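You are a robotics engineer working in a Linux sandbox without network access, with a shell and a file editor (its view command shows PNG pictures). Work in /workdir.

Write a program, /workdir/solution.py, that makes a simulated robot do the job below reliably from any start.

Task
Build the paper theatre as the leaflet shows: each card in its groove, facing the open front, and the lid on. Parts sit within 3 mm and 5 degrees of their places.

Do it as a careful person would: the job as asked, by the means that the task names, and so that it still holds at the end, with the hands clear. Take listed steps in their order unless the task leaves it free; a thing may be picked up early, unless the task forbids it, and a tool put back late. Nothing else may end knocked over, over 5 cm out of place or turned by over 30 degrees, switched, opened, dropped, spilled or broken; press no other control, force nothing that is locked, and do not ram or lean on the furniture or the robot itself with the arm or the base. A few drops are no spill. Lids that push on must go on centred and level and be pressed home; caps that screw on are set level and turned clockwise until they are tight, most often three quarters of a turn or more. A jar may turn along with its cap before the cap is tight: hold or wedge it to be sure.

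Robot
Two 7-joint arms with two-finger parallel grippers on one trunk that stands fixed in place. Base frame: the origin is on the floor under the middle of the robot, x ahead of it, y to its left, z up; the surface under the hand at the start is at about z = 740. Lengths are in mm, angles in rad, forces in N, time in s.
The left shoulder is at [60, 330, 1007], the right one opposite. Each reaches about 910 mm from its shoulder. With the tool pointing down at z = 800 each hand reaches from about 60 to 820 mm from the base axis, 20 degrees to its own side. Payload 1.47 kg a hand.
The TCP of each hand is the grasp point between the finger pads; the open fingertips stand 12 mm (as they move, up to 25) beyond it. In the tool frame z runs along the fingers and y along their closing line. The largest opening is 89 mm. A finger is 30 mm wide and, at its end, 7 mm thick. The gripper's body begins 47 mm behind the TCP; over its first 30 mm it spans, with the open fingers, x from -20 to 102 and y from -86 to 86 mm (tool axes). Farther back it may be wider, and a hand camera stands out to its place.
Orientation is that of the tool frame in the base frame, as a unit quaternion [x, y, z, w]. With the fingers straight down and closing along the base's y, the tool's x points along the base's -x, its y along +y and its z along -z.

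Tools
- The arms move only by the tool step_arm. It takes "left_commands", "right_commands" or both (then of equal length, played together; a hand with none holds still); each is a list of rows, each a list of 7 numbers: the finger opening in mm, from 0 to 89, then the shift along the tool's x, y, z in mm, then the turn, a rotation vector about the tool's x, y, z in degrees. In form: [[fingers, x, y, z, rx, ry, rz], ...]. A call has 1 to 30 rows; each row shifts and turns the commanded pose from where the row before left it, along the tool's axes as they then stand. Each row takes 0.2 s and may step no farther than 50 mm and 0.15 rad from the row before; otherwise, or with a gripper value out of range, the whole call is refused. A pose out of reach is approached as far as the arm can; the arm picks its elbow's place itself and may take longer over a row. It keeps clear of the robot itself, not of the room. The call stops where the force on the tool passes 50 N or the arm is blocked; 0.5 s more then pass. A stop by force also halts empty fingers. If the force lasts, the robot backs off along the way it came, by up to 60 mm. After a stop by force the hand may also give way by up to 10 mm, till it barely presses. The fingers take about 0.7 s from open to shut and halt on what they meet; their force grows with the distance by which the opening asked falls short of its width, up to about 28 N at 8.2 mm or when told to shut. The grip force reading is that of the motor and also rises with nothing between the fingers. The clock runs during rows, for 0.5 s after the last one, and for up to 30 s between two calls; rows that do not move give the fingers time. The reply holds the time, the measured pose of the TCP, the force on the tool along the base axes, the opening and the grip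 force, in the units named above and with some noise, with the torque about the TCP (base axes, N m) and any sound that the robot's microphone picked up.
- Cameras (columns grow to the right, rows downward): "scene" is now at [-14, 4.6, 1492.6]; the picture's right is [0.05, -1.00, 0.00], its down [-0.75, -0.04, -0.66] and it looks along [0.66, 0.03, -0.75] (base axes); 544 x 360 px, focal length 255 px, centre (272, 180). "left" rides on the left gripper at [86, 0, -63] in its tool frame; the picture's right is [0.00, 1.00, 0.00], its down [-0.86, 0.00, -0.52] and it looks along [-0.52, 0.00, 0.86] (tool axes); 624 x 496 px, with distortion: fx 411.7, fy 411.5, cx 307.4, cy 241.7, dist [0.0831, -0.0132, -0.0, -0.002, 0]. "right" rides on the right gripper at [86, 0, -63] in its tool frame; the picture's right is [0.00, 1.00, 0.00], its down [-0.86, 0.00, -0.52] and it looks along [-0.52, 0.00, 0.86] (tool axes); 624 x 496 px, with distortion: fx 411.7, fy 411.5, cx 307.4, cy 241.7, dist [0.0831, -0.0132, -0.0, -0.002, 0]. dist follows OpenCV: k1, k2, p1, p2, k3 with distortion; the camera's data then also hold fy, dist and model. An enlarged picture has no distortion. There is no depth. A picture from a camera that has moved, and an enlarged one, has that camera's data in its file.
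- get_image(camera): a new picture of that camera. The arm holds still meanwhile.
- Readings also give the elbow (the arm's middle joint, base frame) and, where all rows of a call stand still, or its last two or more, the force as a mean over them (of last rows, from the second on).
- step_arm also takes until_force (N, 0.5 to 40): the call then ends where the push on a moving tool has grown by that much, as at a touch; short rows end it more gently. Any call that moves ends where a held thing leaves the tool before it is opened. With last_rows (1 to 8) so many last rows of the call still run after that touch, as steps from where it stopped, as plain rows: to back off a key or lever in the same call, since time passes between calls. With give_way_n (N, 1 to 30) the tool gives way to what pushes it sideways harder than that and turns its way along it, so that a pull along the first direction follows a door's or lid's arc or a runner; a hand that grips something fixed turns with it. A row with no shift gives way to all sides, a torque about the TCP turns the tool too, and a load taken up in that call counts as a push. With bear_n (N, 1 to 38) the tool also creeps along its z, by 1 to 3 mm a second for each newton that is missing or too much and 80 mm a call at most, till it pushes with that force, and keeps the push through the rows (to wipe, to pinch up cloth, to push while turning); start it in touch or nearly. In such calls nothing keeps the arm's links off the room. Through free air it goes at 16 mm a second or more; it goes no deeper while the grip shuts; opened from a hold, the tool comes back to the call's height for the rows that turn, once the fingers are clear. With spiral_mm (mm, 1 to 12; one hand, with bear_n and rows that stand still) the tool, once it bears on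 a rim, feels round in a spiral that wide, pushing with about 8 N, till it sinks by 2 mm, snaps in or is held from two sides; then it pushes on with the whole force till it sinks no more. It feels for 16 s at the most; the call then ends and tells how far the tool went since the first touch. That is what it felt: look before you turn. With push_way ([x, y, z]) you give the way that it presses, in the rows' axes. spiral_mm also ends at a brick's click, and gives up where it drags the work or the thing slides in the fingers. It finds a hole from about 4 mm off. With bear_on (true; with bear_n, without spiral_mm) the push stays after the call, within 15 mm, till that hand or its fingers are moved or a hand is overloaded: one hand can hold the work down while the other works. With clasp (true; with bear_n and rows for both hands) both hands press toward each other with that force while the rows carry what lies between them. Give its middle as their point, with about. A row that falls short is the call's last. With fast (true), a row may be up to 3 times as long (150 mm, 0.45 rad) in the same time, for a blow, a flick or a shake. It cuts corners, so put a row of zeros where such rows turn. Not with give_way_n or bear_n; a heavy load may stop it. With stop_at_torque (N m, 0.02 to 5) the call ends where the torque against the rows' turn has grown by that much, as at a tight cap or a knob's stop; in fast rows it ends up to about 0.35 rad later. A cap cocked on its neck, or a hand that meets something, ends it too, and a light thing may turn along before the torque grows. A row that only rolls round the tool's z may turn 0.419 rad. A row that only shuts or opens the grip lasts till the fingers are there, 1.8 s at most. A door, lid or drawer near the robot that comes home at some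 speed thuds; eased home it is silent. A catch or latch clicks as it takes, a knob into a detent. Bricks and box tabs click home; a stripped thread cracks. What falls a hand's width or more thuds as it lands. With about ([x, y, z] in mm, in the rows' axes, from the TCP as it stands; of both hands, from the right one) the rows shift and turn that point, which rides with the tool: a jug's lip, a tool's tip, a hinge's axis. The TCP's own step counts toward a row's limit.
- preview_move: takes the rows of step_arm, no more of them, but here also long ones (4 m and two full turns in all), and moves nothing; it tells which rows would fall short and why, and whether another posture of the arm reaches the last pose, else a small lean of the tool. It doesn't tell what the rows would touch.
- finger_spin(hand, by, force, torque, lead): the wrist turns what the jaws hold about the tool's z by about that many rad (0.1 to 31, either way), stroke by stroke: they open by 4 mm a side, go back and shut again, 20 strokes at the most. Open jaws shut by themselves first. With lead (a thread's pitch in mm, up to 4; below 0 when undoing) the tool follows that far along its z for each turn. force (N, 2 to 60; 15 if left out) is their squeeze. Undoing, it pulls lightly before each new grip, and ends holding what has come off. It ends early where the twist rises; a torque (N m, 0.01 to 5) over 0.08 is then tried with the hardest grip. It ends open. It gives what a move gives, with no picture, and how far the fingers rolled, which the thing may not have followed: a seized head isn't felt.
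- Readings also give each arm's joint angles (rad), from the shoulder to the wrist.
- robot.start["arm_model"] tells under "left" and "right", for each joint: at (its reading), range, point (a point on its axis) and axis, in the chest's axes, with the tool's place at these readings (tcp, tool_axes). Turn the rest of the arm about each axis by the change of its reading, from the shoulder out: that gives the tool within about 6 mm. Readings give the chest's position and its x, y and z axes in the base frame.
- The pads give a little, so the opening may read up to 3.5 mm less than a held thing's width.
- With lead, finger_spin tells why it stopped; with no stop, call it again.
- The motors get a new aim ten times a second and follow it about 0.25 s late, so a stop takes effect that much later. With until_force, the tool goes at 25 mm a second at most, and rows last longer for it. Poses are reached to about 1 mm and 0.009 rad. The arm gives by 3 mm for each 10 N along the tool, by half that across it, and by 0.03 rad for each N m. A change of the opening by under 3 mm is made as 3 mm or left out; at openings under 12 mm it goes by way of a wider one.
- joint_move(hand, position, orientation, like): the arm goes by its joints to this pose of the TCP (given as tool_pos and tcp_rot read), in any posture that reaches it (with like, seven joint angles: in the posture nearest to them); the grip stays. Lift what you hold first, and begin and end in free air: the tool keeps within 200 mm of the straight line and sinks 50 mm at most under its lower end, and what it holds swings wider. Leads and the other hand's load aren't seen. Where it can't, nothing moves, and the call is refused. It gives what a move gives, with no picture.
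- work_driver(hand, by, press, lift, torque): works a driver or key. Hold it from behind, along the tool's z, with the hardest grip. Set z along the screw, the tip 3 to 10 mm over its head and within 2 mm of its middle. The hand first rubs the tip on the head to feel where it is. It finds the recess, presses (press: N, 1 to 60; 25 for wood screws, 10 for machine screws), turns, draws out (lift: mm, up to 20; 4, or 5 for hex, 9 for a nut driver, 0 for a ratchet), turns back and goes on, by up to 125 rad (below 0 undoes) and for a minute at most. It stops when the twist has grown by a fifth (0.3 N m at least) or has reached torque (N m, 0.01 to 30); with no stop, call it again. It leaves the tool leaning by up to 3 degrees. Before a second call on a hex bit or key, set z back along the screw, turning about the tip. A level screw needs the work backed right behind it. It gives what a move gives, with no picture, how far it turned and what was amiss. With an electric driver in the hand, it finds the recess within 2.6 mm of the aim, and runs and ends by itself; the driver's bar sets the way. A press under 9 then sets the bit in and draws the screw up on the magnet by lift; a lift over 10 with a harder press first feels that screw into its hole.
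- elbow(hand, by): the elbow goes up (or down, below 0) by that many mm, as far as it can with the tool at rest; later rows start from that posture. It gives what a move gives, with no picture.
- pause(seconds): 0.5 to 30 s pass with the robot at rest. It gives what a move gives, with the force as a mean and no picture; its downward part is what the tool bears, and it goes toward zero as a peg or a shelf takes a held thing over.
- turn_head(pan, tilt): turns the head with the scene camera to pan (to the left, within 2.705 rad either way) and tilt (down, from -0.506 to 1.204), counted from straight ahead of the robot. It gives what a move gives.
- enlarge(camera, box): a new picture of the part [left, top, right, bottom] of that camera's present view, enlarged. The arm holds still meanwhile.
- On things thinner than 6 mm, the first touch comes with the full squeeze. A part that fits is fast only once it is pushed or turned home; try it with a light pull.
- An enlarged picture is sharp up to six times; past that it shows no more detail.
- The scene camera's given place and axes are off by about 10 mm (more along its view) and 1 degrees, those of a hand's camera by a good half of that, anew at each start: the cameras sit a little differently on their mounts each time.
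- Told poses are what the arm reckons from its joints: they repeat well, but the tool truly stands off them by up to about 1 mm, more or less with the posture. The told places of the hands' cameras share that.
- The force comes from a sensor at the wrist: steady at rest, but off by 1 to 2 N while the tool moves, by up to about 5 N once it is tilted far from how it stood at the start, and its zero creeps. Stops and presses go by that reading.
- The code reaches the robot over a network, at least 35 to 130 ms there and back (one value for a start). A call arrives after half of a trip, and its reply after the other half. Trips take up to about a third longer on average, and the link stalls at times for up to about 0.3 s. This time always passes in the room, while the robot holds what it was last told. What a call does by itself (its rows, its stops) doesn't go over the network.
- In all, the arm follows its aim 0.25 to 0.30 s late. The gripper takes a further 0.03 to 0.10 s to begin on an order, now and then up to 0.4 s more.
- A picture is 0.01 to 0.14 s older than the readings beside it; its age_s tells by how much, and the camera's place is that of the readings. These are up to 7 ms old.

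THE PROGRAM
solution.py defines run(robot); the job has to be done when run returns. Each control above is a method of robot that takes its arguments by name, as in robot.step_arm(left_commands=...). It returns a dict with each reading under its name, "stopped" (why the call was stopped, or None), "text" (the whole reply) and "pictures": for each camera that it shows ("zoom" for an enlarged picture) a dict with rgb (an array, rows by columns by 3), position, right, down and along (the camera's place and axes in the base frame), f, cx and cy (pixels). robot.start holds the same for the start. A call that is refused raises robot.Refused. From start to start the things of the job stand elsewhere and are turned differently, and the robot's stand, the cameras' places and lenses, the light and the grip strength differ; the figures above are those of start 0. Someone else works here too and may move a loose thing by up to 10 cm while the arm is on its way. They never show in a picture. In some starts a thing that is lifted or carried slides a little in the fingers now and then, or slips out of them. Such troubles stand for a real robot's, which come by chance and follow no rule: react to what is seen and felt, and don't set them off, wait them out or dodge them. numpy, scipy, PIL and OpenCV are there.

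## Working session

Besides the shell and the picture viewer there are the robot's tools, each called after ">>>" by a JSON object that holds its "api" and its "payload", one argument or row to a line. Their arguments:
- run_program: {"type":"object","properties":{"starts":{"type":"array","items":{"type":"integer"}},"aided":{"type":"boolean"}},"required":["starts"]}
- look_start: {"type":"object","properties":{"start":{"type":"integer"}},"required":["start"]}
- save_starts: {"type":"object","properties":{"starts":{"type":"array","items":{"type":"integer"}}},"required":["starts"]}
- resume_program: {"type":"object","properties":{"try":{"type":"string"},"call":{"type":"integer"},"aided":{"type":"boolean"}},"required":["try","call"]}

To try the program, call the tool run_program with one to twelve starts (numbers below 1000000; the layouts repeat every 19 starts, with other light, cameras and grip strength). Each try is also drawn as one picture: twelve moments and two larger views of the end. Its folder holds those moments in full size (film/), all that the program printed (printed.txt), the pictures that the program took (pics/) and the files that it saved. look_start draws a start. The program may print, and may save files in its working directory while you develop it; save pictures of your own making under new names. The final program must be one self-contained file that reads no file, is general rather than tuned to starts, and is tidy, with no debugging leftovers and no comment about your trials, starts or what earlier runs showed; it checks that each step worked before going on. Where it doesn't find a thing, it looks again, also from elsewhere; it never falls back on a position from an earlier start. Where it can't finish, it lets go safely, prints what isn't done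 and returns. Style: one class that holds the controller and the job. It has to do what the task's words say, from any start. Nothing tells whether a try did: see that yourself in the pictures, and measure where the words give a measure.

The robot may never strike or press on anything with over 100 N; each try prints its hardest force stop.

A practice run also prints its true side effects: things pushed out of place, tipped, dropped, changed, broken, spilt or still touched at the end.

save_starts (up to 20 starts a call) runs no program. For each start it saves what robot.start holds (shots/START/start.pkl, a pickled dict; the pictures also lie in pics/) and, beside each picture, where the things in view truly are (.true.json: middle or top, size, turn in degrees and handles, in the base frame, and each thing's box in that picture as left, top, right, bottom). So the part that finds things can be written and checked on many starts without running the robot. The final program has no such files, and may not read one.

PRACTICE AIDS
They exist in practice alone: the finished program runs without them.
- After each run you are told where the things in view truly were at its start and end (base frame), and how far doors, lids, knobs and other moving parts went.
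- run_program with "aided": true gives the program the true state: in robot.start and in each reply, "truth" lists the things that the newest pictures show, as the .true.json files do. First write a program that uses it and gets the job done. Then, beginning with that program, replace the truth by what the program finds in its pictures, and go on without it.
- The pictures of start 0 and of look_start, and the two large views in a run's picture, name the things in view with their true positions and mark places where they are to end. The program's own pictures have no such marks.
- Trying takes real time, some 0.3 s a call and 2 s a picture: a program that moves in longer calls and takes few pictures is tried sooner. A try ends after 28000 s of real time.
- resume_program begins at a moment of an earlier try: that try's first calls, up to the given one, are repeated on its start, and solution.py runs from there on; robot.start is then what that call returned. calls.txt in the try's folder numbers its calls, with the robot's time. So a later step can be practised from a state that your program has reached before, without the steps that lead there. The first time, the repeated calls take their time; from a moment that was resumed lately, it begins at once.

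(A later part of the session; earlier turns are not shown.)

View /workdir/runs/002_start0/film.png

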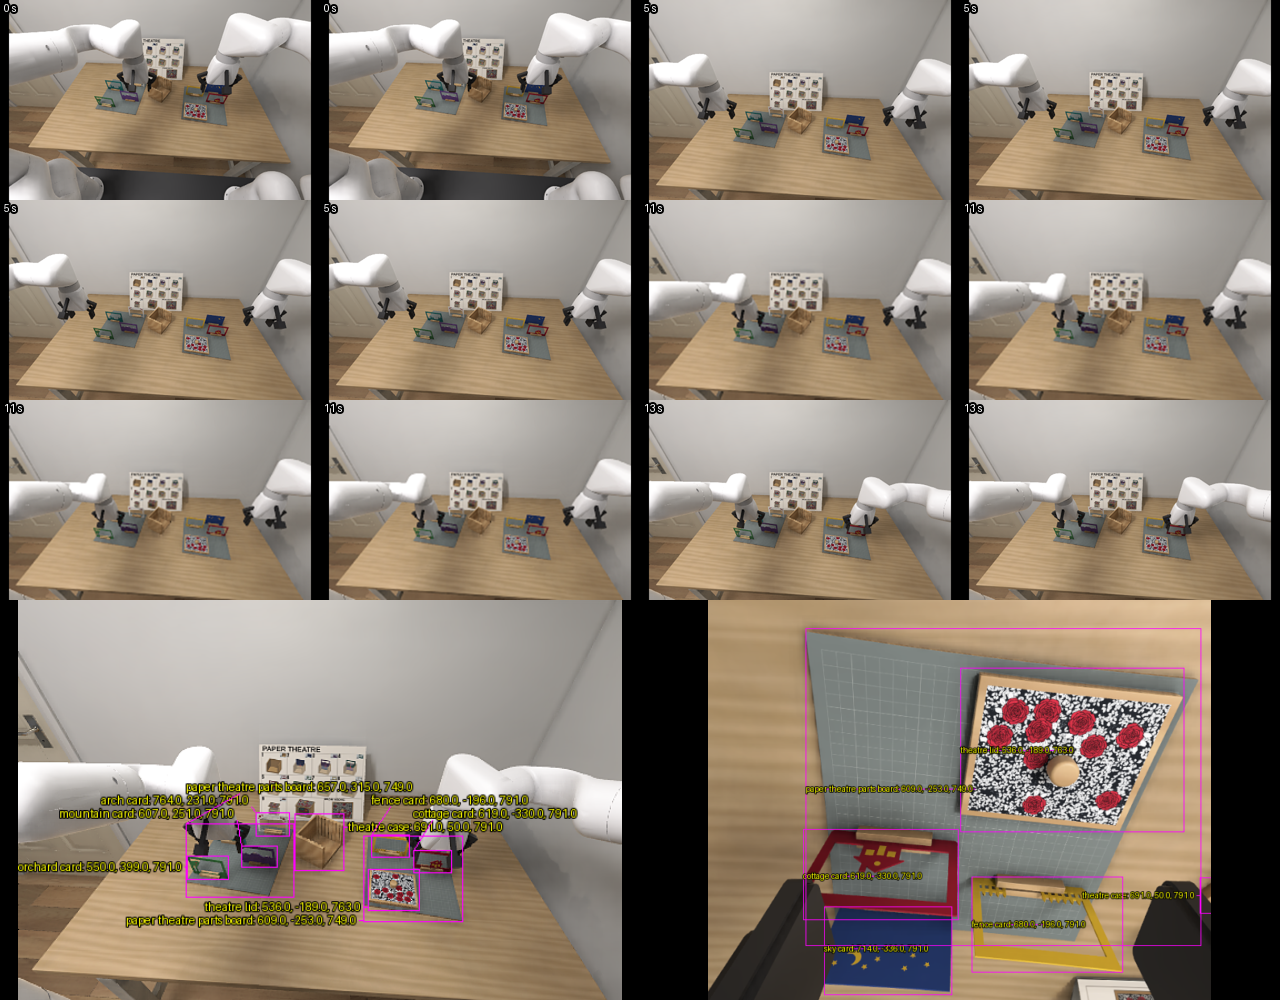

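View /workdir/runs/002_start0/pics/005_zoom.png

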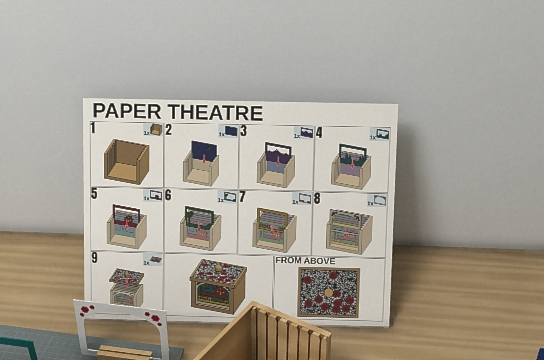

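View /workdir/runs/002_start0/pics/007_left.png

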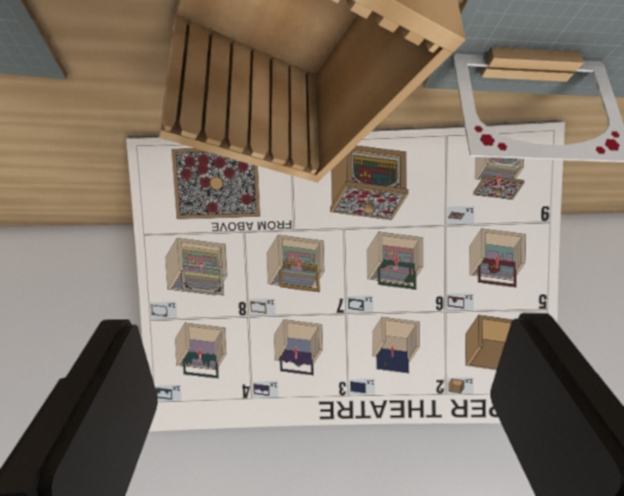

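View /workdir/runs/002_start0/pics/010_left.png

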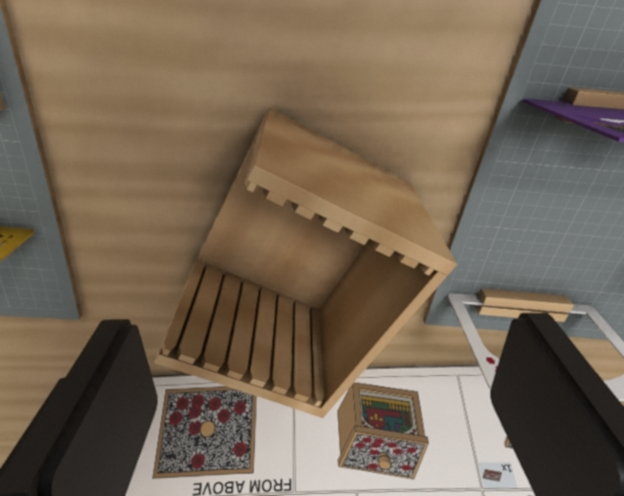

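View /workdir/runs/002_start0/pics/013_left.png

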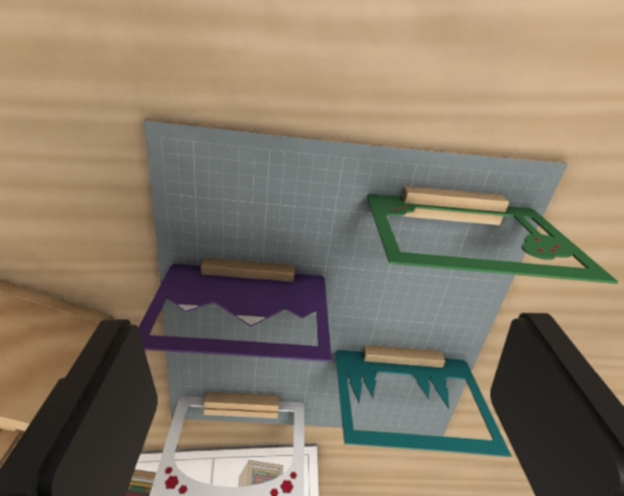

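```bash
cd /workdir; cat > dev/base.py <<'EOF'
import numpy as np, cv2, pickle
from scipy.spatial.transform import Rotation as Rot

def down(yaw, pitch=0):
    R = Rot.from_euler('z', yaw, degrees=True).as_matrix() @ Rot.from_euler('y', pitch, degrees=True).as_matrix() @ np.diag([-1., 1, -1])
    return R

class C:
    def __init__(s, robot):
        s.r = robot; s.st = robot.start; s.log=[]
    def pose(s, h):
        return np.array(s.st[h+'_tool_pos']), Rot.from_quat(s.st[h+'_tcp_rot']).as_matrix()
    def move(s, h, p, R, g=89, step=45, **kw):
        p0, R0 = s.pose(h)
        rv = Rot.from_matrix(R0.T @ R).as_rotvec()
        n = int(max(1, np.ceil(np.linalg.norm(np.array(p)-p0)/step), np.ceil(np.linalg.norm(rv)/0.14)))
        rows = []
        for i in range(n):
            Ri = R0 @ Rot.from_rotvec(rv*i/n).as_matrix()
            rows.append([g] + list(Ri.T @ (np.array(p)-p0)/n) + list(np.degrees(rv/n)))
        for i in range(0, n, 30):
            s.st = s.r.step_arm(**{h+'_commands': rows[i:i+30]}, **kw)
            if s.st['stopped']: break
        p1, R1 = s.pose(h)
        print('move', h, np.round(p), 'err', np.round(p1-p, 2), np.round(np.degrees(Rot.from_matrix(R1@R.T).as_rotvec()), 2), s.st['stopped'], s.st['t'], s.st[h+'_joint angles'], s.st[h+'_wrist_force'], s.st[h+'_finger_gap'])
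        return s.st
    def pic(s, h, tag='', box=None):
        r = s.r.get_image(camera=h) if box is None else s.r.enlarge(camera=h, box=[int(b) for b in box])
        p = r['pictures'][h if box is None else 'zoom']
        s.log.append(dict(tag=tag, hand=h, pic=p, st={k:v for k,v in s.st.items() if k not in('pictures',)}, truth=r.get('truth')))
        return p
    def zoom_at(s, h, P, w, tag=''):
        p, R = s.pose(h)
        o = p + R @ [86, 0, -63]
        A = R @ np.array([[0,1,0],[-.856,0,-.517],[-.517,0,.856]]).T
        q = A.T @ (np.array(P)-o)
        u, v = 307+412*q[0]/q[2], 242+412*q[1]/q[2]
        hh = w*496/624
        l = np.clip(u-w/2, 0, 624-w); t = np.clip(v-hh/2, 0, 496-hh)
        return s.pic(h, tag, [l, t, l+w, t+hh])
    def save(s):
        pickle.dump(s.log, open('log.pkl', 'wb'))
    def truth(s, name):
        return [t for t in s.r.start['truth'] if name in t['name']][0]
EOF
cat > dev/e2.py <<'EOF'
def run(robot):
    c = C(robot)
    c.move('right', [450, -400, 1050], down(0))
    c.move('left', [620, 60, 1000], down(0, -35))
    for b in [[130,120,350,295],[345,120,565,295],[130,260,350,435],[345,260,565,435],[160,140,270,228]]:
        c.pic('left', 'leaf', b)
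    cs = c.truth('case'); ctr = np.array(cs['centre']); yaw = cs['yaw']
    Rc = Rot.from_euler('z', yaw, degrees=True).as_matrix()
    for dy in (0, -35, 35):
        c.move('left', ctr + Rc @ [0, dy, 130], down(yaw))
        c.pic('left', 'case')
        if dy == 0:
            for x in (-62, 62):
                for y in (-30, 30):
                    c.zoom_at('left', ctr + Rc @ [x, y, 50], 200 if x < 0 else 140, 'casez')
    c.move('left', ctr + Rc @ [-60, 0, 130], down(yaw))
    c.pic('left', 'case')
    c.move('left', ctr + [-60, 0, 130], down(30))
    c.pic('left', 'case')
    c.move('left', [450, 400, 1050], down(0))
    ld = np.array(c.truth('lid')['centre'])
    c.move('right', ld + [-30, 0, 130], down(0))
    c.pic('right', 'lid')
    c.move('right', ld + [-150, 0, 60], down(0, -25))
    c.pic('right', 'lid')
    c.zoom_at('right', ld, 320, 'lid')
    c.save()
EOF
cat dev/base.py dev/e2.py > solution.py
```

```text
(no output)
```

>>> {"api": "run_program", "payload": {
  "starts": [0],
  "aided": true
}}

```text
start 0: the program ran to its end; ended at 18 s after 27 calls; force stops 0; side effects: none; picture: runs/003_start0/film.png
truly, at the start (base frame, mm): theatre case middle [691.0, 50.0, 791.0], turned -29.0 degrees; sky card middle [714.0, -336.0, 791.0], turned -97.0 degrees; mountain card middle [607.0, 251.0, 791.0], turned -97.0 degrees; pine card middle [704.0, 380.0, 791.0], turned -97.0 degrees; cottage card middle [619.0, -330.0, 791.0], turned -97.0 degrees; orchard card middle [550.0, 399.0, 791.0], turned -97.0 degrees; fence card middle [680.0, -196.0, 791.0], turned -97.0 degrees; arch card middle [764.0, 231.0, 791.0], turned -97.0 degrees; theatre lid middle [536.0, -189.0, 763.0], turned -97.0 degrees; paper theatre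 parts board middle [609.0, -253.0, 749.0], turned -97.0 degrees; paper theatre parts board middle [657.0, 315.0, 749.0], turned -97.0 degrees
truly, at the end (base frame, mm): theatre case middle [691.0, 50.0, 791.0], turned -29.0 degrees; sky card middle [714.0, -336.0, 791.0], turned -97.0 degrees; mountain card middle [607.0, 251.0, 791.0], turned -97.0 degrees; pine card middle [704.0, 380.0, 791.0], turned -97.0 degrees; cottage card middle [619.0, -330.0, 791.0], turned -97.0 degrees; orchard card middle [550.0, 399.0, 791.0], turned -97.0 degrees; fence card middle [680.0, -196.0, 791.0], turned -97.0 degrees; arch card middle [764.0, 231.0, 791.0], turned -97.0 degrees; theatre lid middle [536.0, -189.0, 763.0], turned -97.0 degrees; paper theatre parts board middle [609.0, -253.0, 749.0], turned -97.0 degrees; paper theatre parts board middle [657.0, 315.0, 749.0], turned -97.0 degrees
move right [ 450 -400 1050] err [-0.7 -1.2 -0.4] [ 0.23 -0.11  0.  ] None 1.6 [1.216, -0.737, -1.014, 2.053, -0.604, 1.539, -2.779] [-0.3, 0.0, 0.2] 88.9
move left [ 620   60 1000] err [-0.1 -0.2  1. ] [ 0.29  0.2  -0.15] None 3.2 [0.878, 0.182, -0.393, 1.95, -0.438, 0.527, -2.311] [0.4, -0.3, 1.3] 88.9
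move left [691.  50. 921.] err [1.6 2.4 1.9] [-0.42 -0.25  0.29] None 5.4 [0.168, 0.969, 0.586, 0.808, -0.473, 1.457, -3.061] [-0.6, 1.7, 1.8] 88.9
move left [674.  19. 921.] err [-0.13 -0.39 -2.4 ] [ 0.42 -0.23  0.15] None 6.6 [0.222, 0.96, 0.581, 0.834, -0.478, 1.45, -3.002] [0.5, 1.0, -0.1] 88.9
move left [708.  81. 921.] err [-1.37 -3.51  0.3 ] [-0.5   0.37 -0.55] None 7.7 [0.077, 1.086, 0.871, 0.696, -0.733, 1.564, -3.065] [-0.4, -1.0, 0.0] 88.9
move left [639.  79. 921.] err [-0.12  0.81 -1.8 ] [ 0.19 -0.17  0.18] None 8.8 [-0.209, 0.817, 0.972, 1.326, -0.674, 1.337, -2.883] [0.1, 0.0, 0.2] 88.9
move left [631.  50. 921.] err [ 0.6 -0.6  0.6] [ 0.14 -0.08  0.13] None 11.1 [-0.061, 0.771, 0.813, 1.281, -0.555, 1.316, -1.871] [0.1, 0.2, 0.0] 88.9
move left [ 450  400 1050] err [ 0.8  0.6 -0.7] [-0.34 -0.11 -0.11] None 14.9 [0.761, -0.421, -0.78, 2.082, -0.291, 1.374, -3.06] [0.2, 0.1, -0.1] 88.9
move right [ 506. -189.  893.] err [-0.3 -0.4 -0.2] [-0.11  0.23 -0.11] None 16.7 [2.129, -0.433, -1.726, 2.14, -0.515, 1.0, -2.454] [0.5, -0.3, -0.1] 88.9
move right [ 386. -189.  823.] err [-0.2  0.5 -0.3] [-0.05 -0.29  0.22] None 18.2 [1.182, -0.319, -0.878, 2.827, -1.372, 0.367, -1.593] [-1.0, 0.3, -1.1] 88.9
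```

```bash
cd /workdir; ls runs/003_start0 runs/003_start0/pics | grep -v json; cat > dev/mont.py <<'EOF'
import sys, cv2, numpy as np
def mont(files, cols, out, rot=False, scale=1.0):
    ims=[cv2.imread(f) if isinstance(f,str) else f for f in files]
    if rot: ims=[i[::-1,::-1] for i in ims]
    h=max(i.shape[0] for i in ims); w=max(i.shape[1] for i in ims)
    ims=[cv2.copyMakeBorder(i,0,h-i.shape[0],0,w-i.shape[1],cv2.BORDER_CONSTANT) for i in ims]
    while len(ims)%cols: ims.append(ims[0]*0)
    m=np.vstack([np.hstack(ims[i:i+cols]) for i in range(0,len(ims),cols)])
    if scale!=1: m=cv2.resize(m,None,fx=scale,fy=scale,interpolation=cv2.INTER_AREA if scale<1 else cv2.INTER_CUBIC)
    cv2.imwrite(out,m)
if __name__=='__main__':
    a=sys.argv[1:]
    rot='-r' in a
    if rot: a.remove('-r')
    sc=1.0
    if '-s' in a:
        i=a.index('-s'); sc=float(a[i+1]); del a[i:i+2]
    mont(a[1:],int(a[0]),'/workdir/dev/m.png',rot,sc)
EOF
cd runs/003_start0/pics; python3 /workdir/dev/mont.py -r 2 006_zoom.png 005_zoom.png 004_zoom.png 003_zoom.png
```

```text
runs/003_start0:
calls.txt
film
film.png
log.pkl
pics
printed.txt
solution.py

runs/003_start0/pics:
000_left.png
000_right.png
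000_scene.png
003_zoom.png
004_zoom.png
005_zoom.png
006_zoom.png
007_zoom.png
010_left.png
011_zoom.png
012_zoom.png
013_zoom.png
014_zoom.png
016_left.png
018_left.png
020_left.png
023_left.png
027_right.png
029_right.png
030_zoom.png
```

View /workdir/dev/m.png

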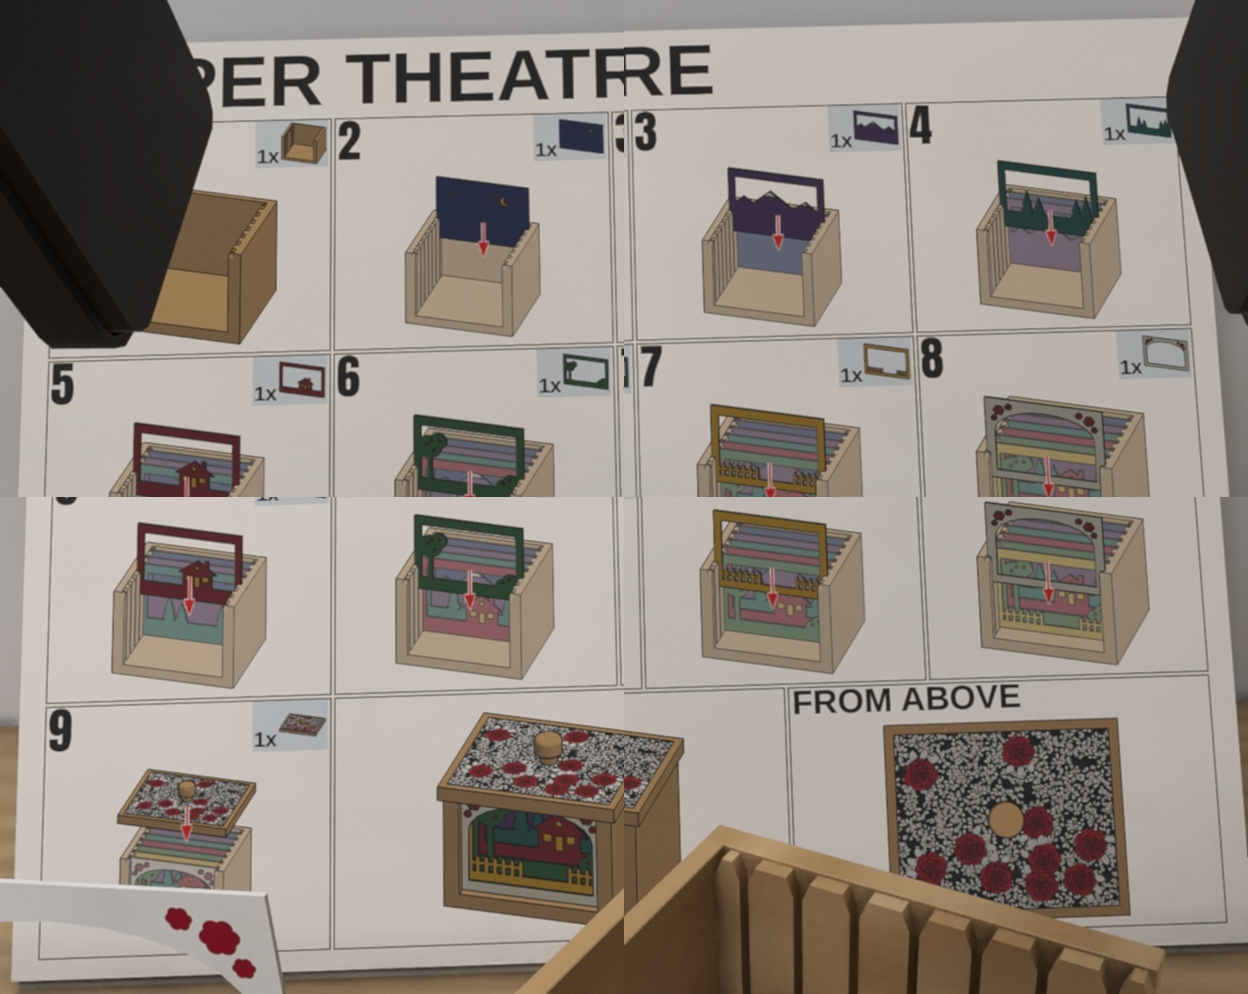

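```bash
cd /workdir/runs/003_start0/pics; python3 /workdir/dev/mont.py 2 010_left.png 020_left.png 011_zoom.png 012_zoom.png 013_zoom.png 014_zoom.png; cp /workdir/dev/m.png /workdir/dev/m2.png;  python3 /workdir/dev/mont.py -r 2 027_right.png 029_right.png 030_zoom.png 023_left.png
```

```text
(no output)
```

View /workdir/dev/m2.png

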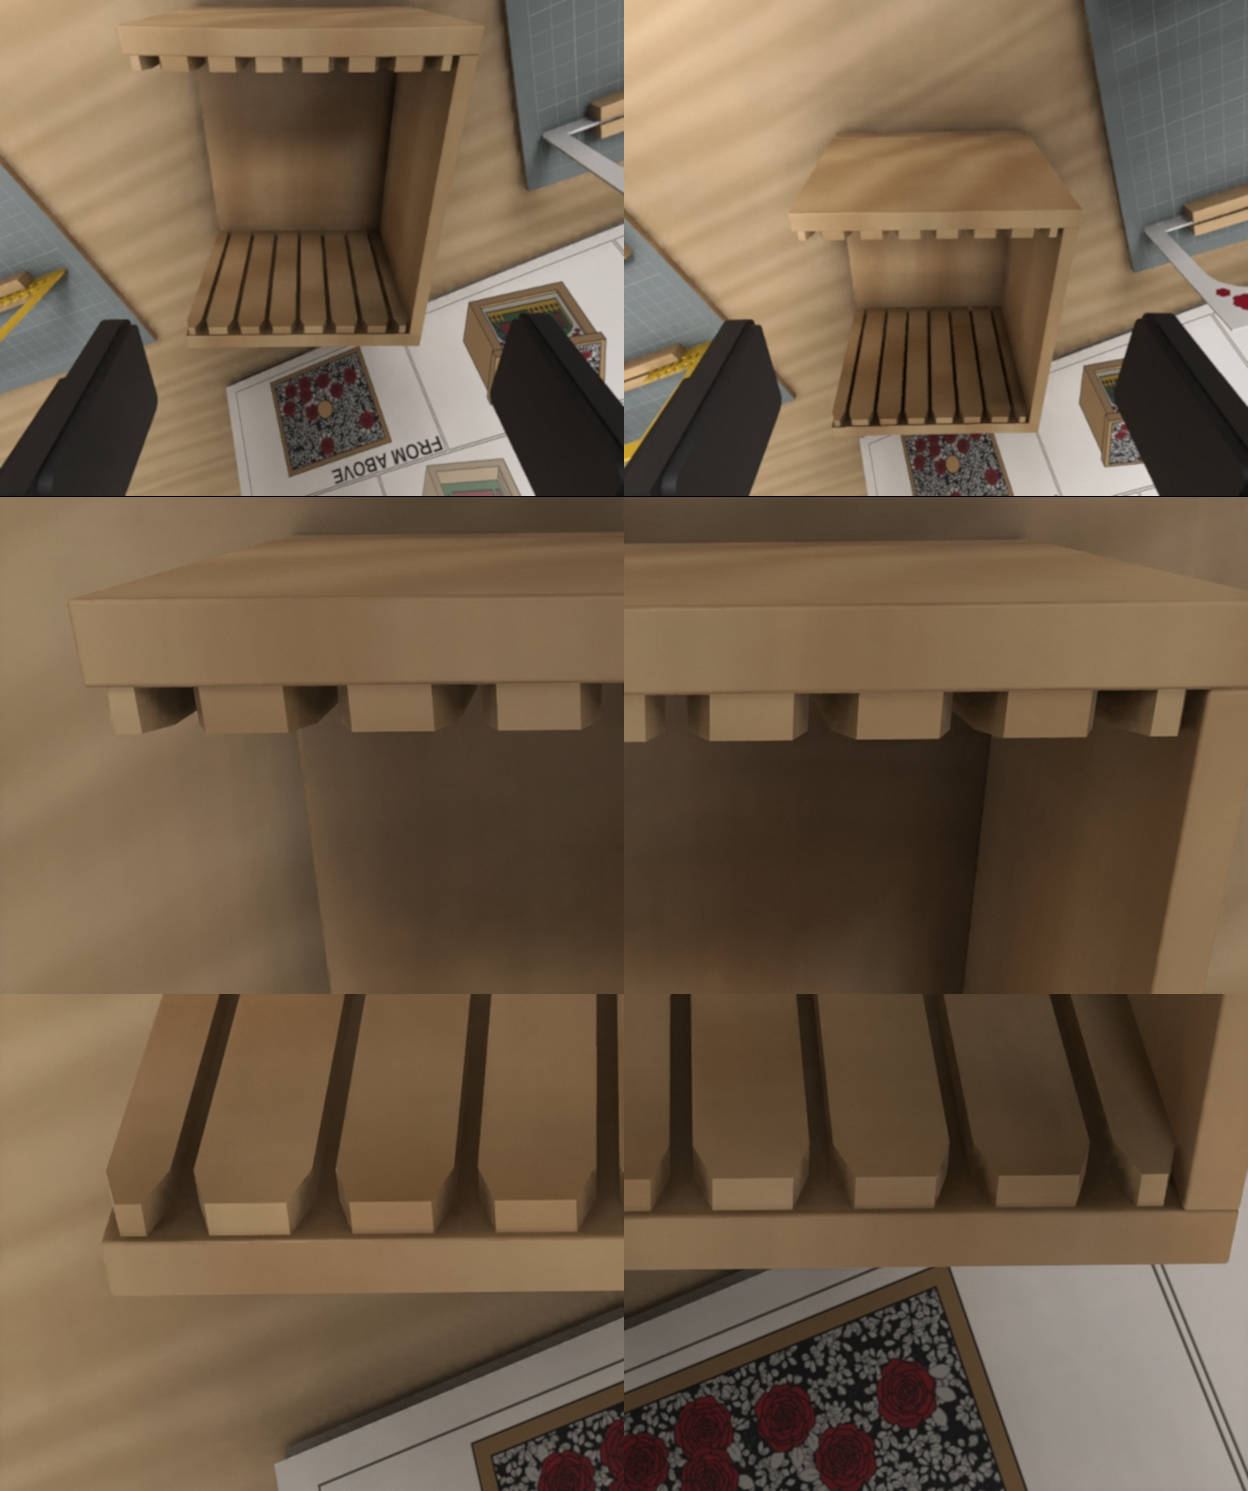

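View /workdir/dev/m.png

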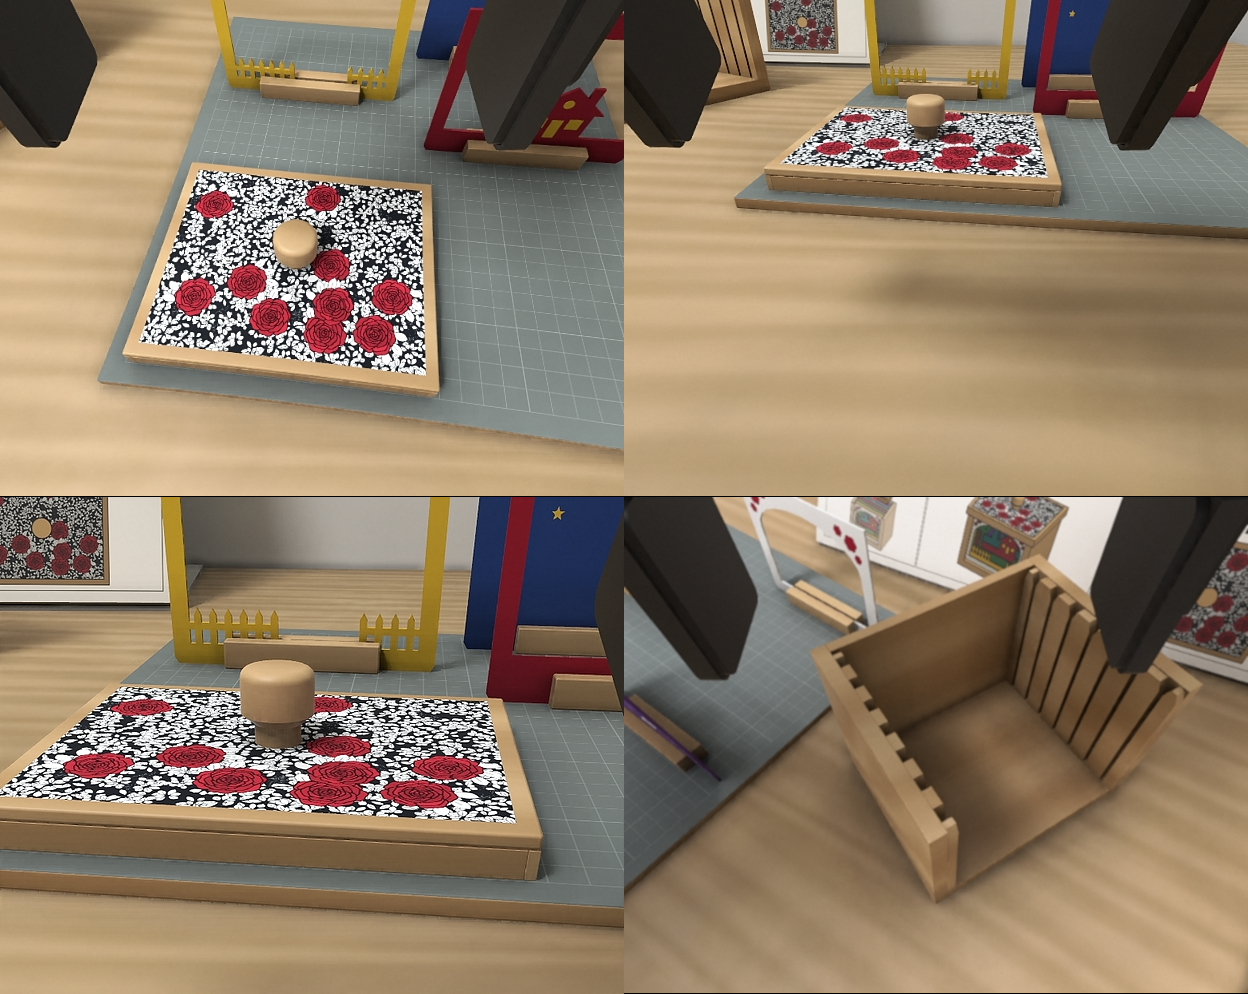

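```bash
cd /workdir; cat > dev/truth.py <<'EOF'
import json, pickle, numpy as np
def truth(s):
    th={}
    for c in ['scene','left','right']:
        for t in json.load(open(f'/workdir/shots/{s}/pics/000_{c}.true.json'))['things']:
            n=t['name'].replace(' card','').replace('paper theatre parts ','').replace('theatre ','')
            if n=='board': n+= 'L' if t['centre'][1]>50 else 'R'
            th[n]=t
    return th
def start(s): return pickle.load(open(f'/workdir/shots/{s}/start.pkl','rb'))
EOF
cd dev; python3 -c "
from truth import *
m=start(0)['arm_model']['left']
P=np.array(m['point']);A=np.array(m['axis'])
print(np.linalg.norm(P[3]-P[1]),np.linalg.norm(P[4]-P[3]),P[6]-P[5],np.array(m['tcp'])-P[6])
for s in range(19):
    t=truth(s); out=[]
    for n,h in [('sky',-1),('arch',1),('pine',1),('case',1),('case',-1)]:
        c=np.array(t[n]['centre'][:2])-[60,330*h]; y=np.radians(t[n]['yaw'])
        nn=np.array([-np.sin(y),np.cos(y)])
        out.append(f'{n}{h} d={np.linalg.norm(c):.0f} plane={abs(c@nn):.0f}')
    print(s,' | '.join(out))
"
cat > e3.py <<'EOF'
def run(robot):
    c = C(robot)
    c.move('left', [450, 400, 1050], down(0))
    c.move('right', [600, -300, 1000], down(-83))
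    p,R = c.pose('right')
    for tgt in ([750,-277,850],[780,-277,850],[825,-277,850],[825,-277,940]):
        r = robot.preview_move(right_commands=[[89]+list(R.T@(np.array(tgt)-p))+[0,0,0]])
        print(tgt, r['text'], {k:v for k,v in r.items() if k not in ('text','truth','pictures')})
    c.move('right', [825, -277, 900], down(-83))
    print(c.st['text'])
    c.move('right', [450, -400, 1050], down(0))
    # is the case loose
    cs = c.truth('case'); ctr = np.array(cs['centre']); yaw = cs['yaw']
    Rc = Rot.from_euler('z', yaw, degrees=True).as_matrix()
    print(c.st['text'])
    g = ctr + Rc @ [0, 53.5, 0]
    c.move('left', g + [0,0,120], down(yaw-180), g=40)
    c.pic('left')
    c.move('left', g + [0,0,40], down(yaw-180), g=40, until_force=5)
    c.move('left', g + [0,0,40], down(yaw-180), g=0)
    c.st = robot.step_arm(left_commands=[[0,0,0,0,0,0,0]]*3)
    print(c.st['text'])
    c.pic('left')
    c.move('left', g + [0,0,50], down(yaw-180), g=0, until_force=15)
    c.st = robot.pause(seconds=0.5); print(c.st['left_wrist_force'], c.st['left_torque'])
    c.move('left', g + [-200,0,50], down(yaw-180), g=0, until_force=15)
    c.move('left', g + [-200,0,50], down(0), g=0, until_force=15)
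    c.move('left', g + [-200,0,40], down(0), g=0, until_force=5)
    c.pic('left')
    c.move('left', g + [-200,0,40], down(0), g=40)
    c.move('left', g + [-200,0,140], down(0), g=40)
EOF
cat base.py e3.py > ../solution.py
```

```text
297.67341164437244 351.1268858973918 [ 65.3 -38.9 -97. ] [   0.    -0.2 -149.8]
0 sky-1 d=654 plane=650 | arch1 d=711 plane=711 | pine1 d=646 plane=633 | case1 d=690 plane=61 | case-1 d=737 plane=638
1 sky-1 d=611 plane=610 | arch1 d=675 plane=667 | pine1 d=591 plane=589 | case1 d=585 plane=526 | case-1 d=689 plane=28
2 sky-1 d=706 plane=704 | arch1 d=711 plane=711 | pine1 d=648 plane=633 | case1 d=619 plane=565 | case-1 d=750 plane=633
3 sky-1 d=620 plane=613 | arch1 d=678 plane=676 | pine1 d=604 plane=597 | case1 d=610 plane=412 | case-1 d=689 plane=670
4 sky-1 d=635 plane=623 | arch1 d=669 plane=669 | pine1 d=609 plane=592 | case1 d=635 plane=408 | case-1 d=706 plane=698
5 sky-1 d=767 plane=766 | arch1 d=758 plane=758 | pine1 d=698 plane=680 | case1 d=691 plane=459 | case-1 d=782 plane=779
6 sky-1 d=646 plane=645 | arch1 d=661 plane=661 | pine1 d=595 plane=582 | case1 d=586 plane=555 | case-1 d=710 plane=532
7 sky-1 d=652 plane=635 | arch1 d=713 plane=713 | pine1 d=648 plane=636 | case1 d=628 plane=221 | case-1 d=736 plane=719
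8 sky-1 d=641 plane=631 | arch1 d=659 plane=656 | pine1 d=583 plane=578 | case1 d=571 plane=68 | case-1 d=691 plane=645
9 sky-1 d=648 plane=629 | arch1 d=658 plane=641 | pine1 d=562 plane=562 | case1 d=649 plane=301 | case-1 d=707 plane=359
10 sky-1 d=669 plane=668 | arch1 d=708 plane=702 | pine1 d=626 plane=624 | case1 d=674 plane=588 | case-1 d=753 plane=680
11 sky-1 d=665 plane=661 | arch1 d=659 plane=652 | pine1 d=577 plane=575 | case1 d=577 plane=531 | case-1 d=661 plane=497
12 sky-1 d=663 plane=650 | arch1 d=674 plane=664 | pine1 d=638 plane=586 | case1 d=578 plane=535 | case-1 d=720 plane=570
13 sky-1 d=693 plane=690 | arch1 d=720 plane=717 | pine1 d=644 plane=639 | case1 d=704 plane=483 | case-1 d=751 plane=138
14 sky-1 d=730 plane=722 | arch1 d=780 plane=773 | pine1 d=695 plane=695 | case1 d=714 plane=14 | case-1 d=738 plane=589
15 sky-1 d=675 plane=661 | arch1 d=717 plane=700 | pine1 d=622 plane=622 | case1 d=689 plane=683 | case-1 d=691 plane=447
16 sky-1 d=663 plane=656 | arch1 d=664 plane=664 | pine1 d=600 plane=586 | case1 d=627 plane=130 | case-1 d=738 plane=690
17 sky-1 d=652 plane=645 | arch1 d=662 plane=661 | pine1 d=591 plane=584 | case1 d=611 plane=331 | case-1 d=710 plane=710
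18 sky-1 d=626 plane=608 | arch1 d=678 plane=675 | pine1 d=602 plane=597 | case1 d=625 plane=624 | case-1 d=680 plane=356
```

>>> {"api": "run_program", "payload": {
  "starts": [5],
  "aided": true
}}

```text
start 5: the program ran to its end; ended at 31 s after 22 calls; force stops 0; side effects: none; picture: runs/004_start5/film.png
truly, at the start (base frame, mm): theatre case middle [712.0, 101.0, 791.0], turned 119.0 degrees; sky card middle [825.0, -277.0, 791.0], turned -83.0 degrees; mountain card middle [660.0, 320.0, 791.0], turned -93.0 degrees; pine card middle [747.0, 455.0, 791.0], turned -93.0 degrees; cottage card middle [732.0, -294.0, 791.0], turned -83.0 degrees; orchard card middle [592.0, 464.0, 791.0], turned -93.0 degrees; fence card middle [758.0, -149.0, 791.0], turned -83.0 degrees; arch card middle [818.0, 311.0, 791.0], turned -93.0 degrees; theatre lid middle [617.0, -178.0, 763.0], turned -83.0 degrees; paper theatre parts board middle [703.0, -222.0, 749.0], turned -83.0 degrees
truly, at the end (base frame, mm): theatre case middle [712.0, 101.0, 791.0], turned 119.0 degrees; sky card middle [825.0, -277.0, 791.0], turned -83.0 degrees; mountain card middle [660.0, 320.0, 791.0], turned -93.0 degrees; pine card middle [747.0, 455.0, 791.0], turned -93.0 degrees; cottage card middle [732.0, -294.0, 791.0], turned -83.0 degrees; orchard card middle [592.0, 464.0, 791.0], turned -93.0 degrees; fence card middle [758.0, -149.0, 791.0], turned -83.0 degrees; arch card middle [818.0, 311.0, 791.0], turned -93.0 degrees; theatre lid middle [617.0, -178.0, 763.0], turned -83.0 degrees; paper theatre parts board middle [703.0, -222.0, 749.0], turned -83.0 degrees; paper theatre parts board middle [705.0, 387.0, 749.0], turned -93.0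 degrees
ol's z of: [6.283, -0.698]
chest position: [-0.0, 0.1, 1007.0]
chest axes: [[1.0, -0.0001, 0.0], [0.0001, 1.0, -0.0002], [0.0, 0.0002, 1.0]]
head pan, tilt: [0.105, 0.806]
move left [665.  75. 911.] err [-34.71  49.34  19.5 ] [-0.12 -0.2   9.92] None 12.2 [2.742, -1.562, -1.11, 1.389, -1.653, 2.021, -3.063] [-0.3, 0.2, 0.4] 40.5
move left [665.  75. 831.] err [-33.21  48.74  97.1 ] [-0.02 -0.26  9.97] None 13.0 [2.724, -1.518, -1.171, 1.384, -1.597, 1.969, -3.061] [0.2, 0.1, 0.0] 40.5
move left [665.  75. 831.] err [-32.81  47.74  96.4 ] [-0.12 -0.2   9.97] None 14.3 [2.716, -1.496, -1.203, 1.384, -1.567, 1.943, -3.061] [-0.1, 0.1, 0.2] 0.0
t: 15.4
left_tool_pos: [632.5, 122.8, 927.4]
left_tcp_rot: [0.431, 0.903, 0.0, 0.002]
left_wrist_force: [-0.1, 0.1, 0.0]
left_mean force: [-0.16, 0.08, 0.08]
left_torque: [-0.01, -0.01, 0.0]
left_finger_gap: 0.0
left_gripper_force: 19.4
left_joint angles: [2.716, -1.496, -1.203, 1.384, -1.567, 1.943, -3.061]
left_elbow: [344.9, 406.0, 1048.1]
right_tool_pos: [450.7, -400.2, 1051.2]
right_tcp_rot: [-0.003, 1.0, 0.0, -0.003]
right_wrist_force: [0.1, 0.0, 0.1]
right_mean force: [0.14, -0.06, 0.12]
right_torque: [0.01, 0.03, 0.01]
right_finger_gap: 88.8
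right_gripper_force: 0.0
right_joint angles: [0.805, -0.431, -0.808, 2.072, -0.311, 1.391, -3.042]
right_elbow: [25.0, -420.9, 1287.9]
left joints allow a turn about the tool's z of: [0.0, -6.109]
chest position: [-0.0, 0.0, 1007.0]
chest axes: [[1.0, 0.0, 0.0], [0.0, 1.0, 0.0], [0.0, 0.0, 1.0]]
head pan, tilt: [0.105, 0.806]
move left [665.  75. 841.] err [-33.01  47.84  85.2 ] [-0.12 -0.2   9.97] None 16.3 [2.716, -1.497, -1.204, 1.386, -1.567, 1.941, -3.06] [-0.2, -0.1, 0.0] 0.0
[-0.2, -0.1, 0.0] [0.01, -0.03, 0.0]
move left [465.  75. 841.] err [-0.71 -0.06 -0.9 ] [ 0.1  -0.06  0.07] None 25.6 [2.505, -1.665, -1.314, 2.061, -1.536, 1.841, -2.787] [-0.2, 0.3, -0.1] 0.0
move left [465.  75. 841.] err [ 0.69 -0.46 -0.3 ] [ 0.   -0.11  0.23] None 27.8 [2.503, -1.653, -1.319, 2.058, -1.527, 1.831, -1.723] [0.4, 0.3, 0.3] 0.0
move left [465.  75. 831.] err [-0.71  0.34  0.3 ] [ 0.11 -0.11 -0.46] None 28.8 [2.494, -1.66, -1.34, 2.068, -1.541, 1.817, -1.735] [0.0, 0.2, 0.0] 0.0
move left [465.  75. 831.] err [ 0.59 -0.36 -0.6 ] [0.   0.34 0.  ] None 29.6 [2.499, -1.66, -1.342, 2.056, -1.536, 1.815, -1.731] [0.1, 0.1, 0.0] 40.0
move left [465.  75. 931.] err [0.29 1.04 0.7 ] [-0.34  0.11  0.11] None 30.7 [2.559, -1.532, -1.152, 1.951, -1.368, 1.936, -1.726] [0.2, 0.3, -0.1] 40.0
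```

```bash
cd /workdir; head -c 3800 runs/004_start5/printed.txt
```

```text
move left [ 450  400 1050] err [ 0.  -0.2 -0.5] [-0.11  0.11 -0.11] None 1.8 [0.949, -0.511, -0.901, 2.073, -0.394, 1.417, -2.964] [-0.1, 0.1, 0.2] 88.8
move right [ 600 -300 1000] err [0.5 0.8 0.4] [-0.09  0.08 -0.19] None 4.5 [1.005, 0.454, -1.168, 1.648, 0.426, 1.328, -1.922] [0.0, -0.1, 0.5] 88.8
[750, -277, 850] every row is in reach {'stopped': None, 'every row is in reach': ''}
[780, -277, 850] every row is in reach {'stopped': None, 'every row is in reach': ''}
[825, -277, 850] right hand would fall short: row 1 (row 1: the arm is stretched; short by 65.0 mm and 0.0 rad; no clear posture reaches the last pose from here; it does with the tool turned by [0.07, -0.524, 0.0] rad about the base axes) {'stopped': None, 'right hand would fall short': 'row 1 (row 1: the arm is stretched; short by 65.0 mm and 0.0 rad; no clear posture reaches the last pose from here; it does with the tool turned by [0.07, -0.524, 0.0] rad about the base axes)'}
[825, -277, 940] right hand would fall short: row 1 (row 1: the arm is stretched; short by 75.0 mm and 0.0 rad; no clear posture reaches the last pose from here; it does with the tool turned by [0.07, -0.524, 0.0] rad about the base axes) {'stopped': None, 'right hand would fall short': 'row 1 (row 1: the arm is stretched; short by 75.0 mm and 0.0 rad; no clear posture reaches the last pose from here; it does with the tool turned by [0.07, -0.524, 0.0] rad about the base axes)'}
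move right [ 825 -277  900] err [-64.   -8.   28.2] [ 0.1  -0.24 -0.11] None 6.6 [0.195, 1.192, -0.777, 0.368, 0.717, 1.674, -1.752] [0.0, 0.0, 0.4] 88.8
t: 6.6
left_tool_pos: [450.1, 400.2, 1049.6]
left_tcp_rot: [0.0, 1.0, 0.0, 0.0]
left_wrist_force: [-0.1, 0.3, 0.0]
left_torque: [-0.05, -0.02, -0.01]
left_finger_gap: 88.8
left_gripper_force: 0.0
left_joint angles: [0.946, -0.511, -0.899, 2.073, -0.398, 1.417, -2.96]
left_elbow: [25.9, 447.0, 1279.0]
right_tool_pos: [761.0, -285.0, 928.2]
right_tcp_rot: [0.663, 0.748, 0.002, 0.001]
right_wrist_force: [0.0, 0.0, 0.4]
right_torque: [0.0, 0.0, 0.01]
right_finger_gap: 88.8
right_gripper_force: 0.1
right_joint angles: [0.195, 1.192, -0.777, 0.368, 0.717, 1.674, -1.752]
right_elbow: [348.1, -311.0, 1079.8]
right hand out of reach, approached as far as the arm can: row 5 (row 5: the arm is stretched; short by 29.0 mm and 0.0 rad)
right joints allow a turn about the tool's z of: [4.712, -1.396]
chest position: [-0.0, 0.0, 1007.0]
chest axes: [[1.0, 0.0, 0.0], [0.0, 1.0, 0.0], [0.0, 0.0, 1.0]]
head pan, tilt: [0.105, 0.806]
move right [ 450 -400 1050] err [-0.3  0.5  0.3] [0.   0.11 0.57] None 9.6 [0.805, -0.438, -0.805, 2.079, -0.316, 1.388, -3.042] [0.1, 0.5, 0.1] 88.8
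t: 9.6
left_tool_pos: [450.2, 400.5, 1049.7]
left_tcp_rot: [0.0, 1.0, 0.0, 0.0]
left_wrist_force: [0.0, 0.3, -0.3]
left_torque: [-0.04, 0.0, 0.01]
left_finger_gap: 88.8
left_gripper_force: 0.1
left_joint angles: [0.946, -0.511, -0.899, 2.073, -0.398, 1.417, -2.96]
left_elbow: [25.9, 447.0, 1279.0]
right_tool_pos: [449.7, -399.5, 1050.3]
right_tcp_rot: [-0.005, 1.0, 0.0, -0.001]
right_wrist_force: [0.1, 0.5, 0.1]
right_torque: [-0.05, 0.03, 0.0]
right_finger_gap: 88.8
right_gripper_force: 0.0
right_joint angles: [0.805, -0.438, -0.805, 2.079, -0.316, 1.388, -3.042]
right_elbow: [24.0, -422.0, 1288.0]
right joints allow a turn about the tool's z of: [6.283, -0.698]
chest position: [-0.0, 0.1, 1007.0]
chest axes: [[1.0, -0.0001, 0.0], [0.0001, 1.0, -0.0002], [0.0, 0.0002, 1.0]]
head pan, tilt: [0.105, 0.806]
move left [665.  75. 911.] err [-34.71  49.34  19.5 ] [-0.12 -0.2   9.92] None 12.2 [2.742, -1.562, -1.11, 1.389, -1.653, 2.021, -3.063] [-0.3, 0.2, 0.4] 40.5
move left [665.  75. 831.] err [-33.21  48.74  97.1 ] [-0.02 -0.26  9.97] None 13.0 [2.724, -1.518, -1.171, 1.384, -1.597, 1.969, -3.061] [0.2, 0.1, 
```

```bash
cd /workdir/dev; cat >> base.py <<'EOF'
    def grip(s, h, g, n=3):
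        s.st = s.r.step_arm(**{h+'_commands': [[g,0,0,0,0,0,0]]*n})
        print('grip', g, s.st[h+'_finger_gap'], s.st[h+'_gripper_force'], s.st.get(h+'_mean force'), s.st[h+'_torque'], s.st[h+'_tool_pos'], s.st['stopped'])
    def feel(s, h):
        s.st = s.r.pause(seconds=0.5)
        print('feel', s.st[h+'_finger_gap'], s.st[h+'_gripper_force'], s.st.get(h+'_mean force'), s.st[h+'_wrist_force'], s.st[h+'_torque'], s.st[h+'_tool_pos'])
    def tr(s, name):
        r = s.r.get_image(camera='scene')
        print('   truth', [(t['name'], t['centre'], t['yaw'], t['tilt']) for t in r['truth'] if any(n in t['name'] for n in name.split())])
def lean(R, deg, toward):
    t = np.array([toward[0], toward[1], 0.]); t /= np.linalg.norm(t)
    return Rot.from_rotvec(np.cross(t, [0,0,1]) * np.radians(deg)).as_matrix() @ R
EOF
cat > e3.py <<'EOF'
def run(robot):
    c = C(robot)
    c.move('right', [450, -400, 1050], down(0))
    c.move('left', [500, 200, 1000], down(119))
    cs = c.truth('case'); ctr = np.array(cs['centre']); yaw = cs['yaw']
    Rc = Rot.from_euler('z', yaw, degrees=True).as_matrix()
    g = ctr + Rc @ [0, 53.5, 0]
    c.move('left', g + [0,0,120], down(yaw), g=40)
    c.pic('left')
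    c.move('left', g + [0,0,40], down(yaw), g=40, until_force=5)
    c.grip('left', 0)
    c.pic('left')
    c.move('left', g + [0,0,50], down(yaw), g=0, until_force=15)
    c.feel('left')
    if not c.st['stopped'] and abs(c.st['left_wrist_force'][2])<8:
        c.move('left', g + [-200,0,50], down(yaw), g=0, until_force=15)
        c.move('left', g + [-200,0,50], down(yaw+40), g=0, until_force=15)
        c.move('left', g + [-200,0,40], down(yaw+40), g=0, until_force=5)
        c.pic('left')
    c.grip('left', 40)
    p, R = c.pose('left')
    c.move('left', p + [0,0,120], R, g=40)
    c.move('left', [450, 400, 1050], down(90))
    # far card
    t = c.truth('sky'); ctr = np.array(t['centre']); yaw = t['yaw']
    n = np.array([-np.sin(np.radians(yaw)), np.cos(np.radians(yaw)), 0])
    R = lean(down(yaw), 14, n)
    c.move('right', [600, -300, 1000], down(yaw))
    c.move('right', ctr + [-20,0,90], lean(down(yaw), 14, n), g=30)
    c.pic('right')
    c.move('right', ctr + [0,0,48], R, g=30, until_force=5)
    c.pic('right')
    c.tr('sky board')
    c.grip('right', 0)
    c.pic('right')
    c.tr('sky board')
    for dz in (4, 8, 12, 20):
        c.move('right', ctr + [-dz*.2,0,48+dz], R, g=0, until_force=25)
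        c.feel('right')
        c.tr('sky board')
    c.pic('right')
EOF
cat base.py e3.py > ../solution.py
```

```text
(no output)
```

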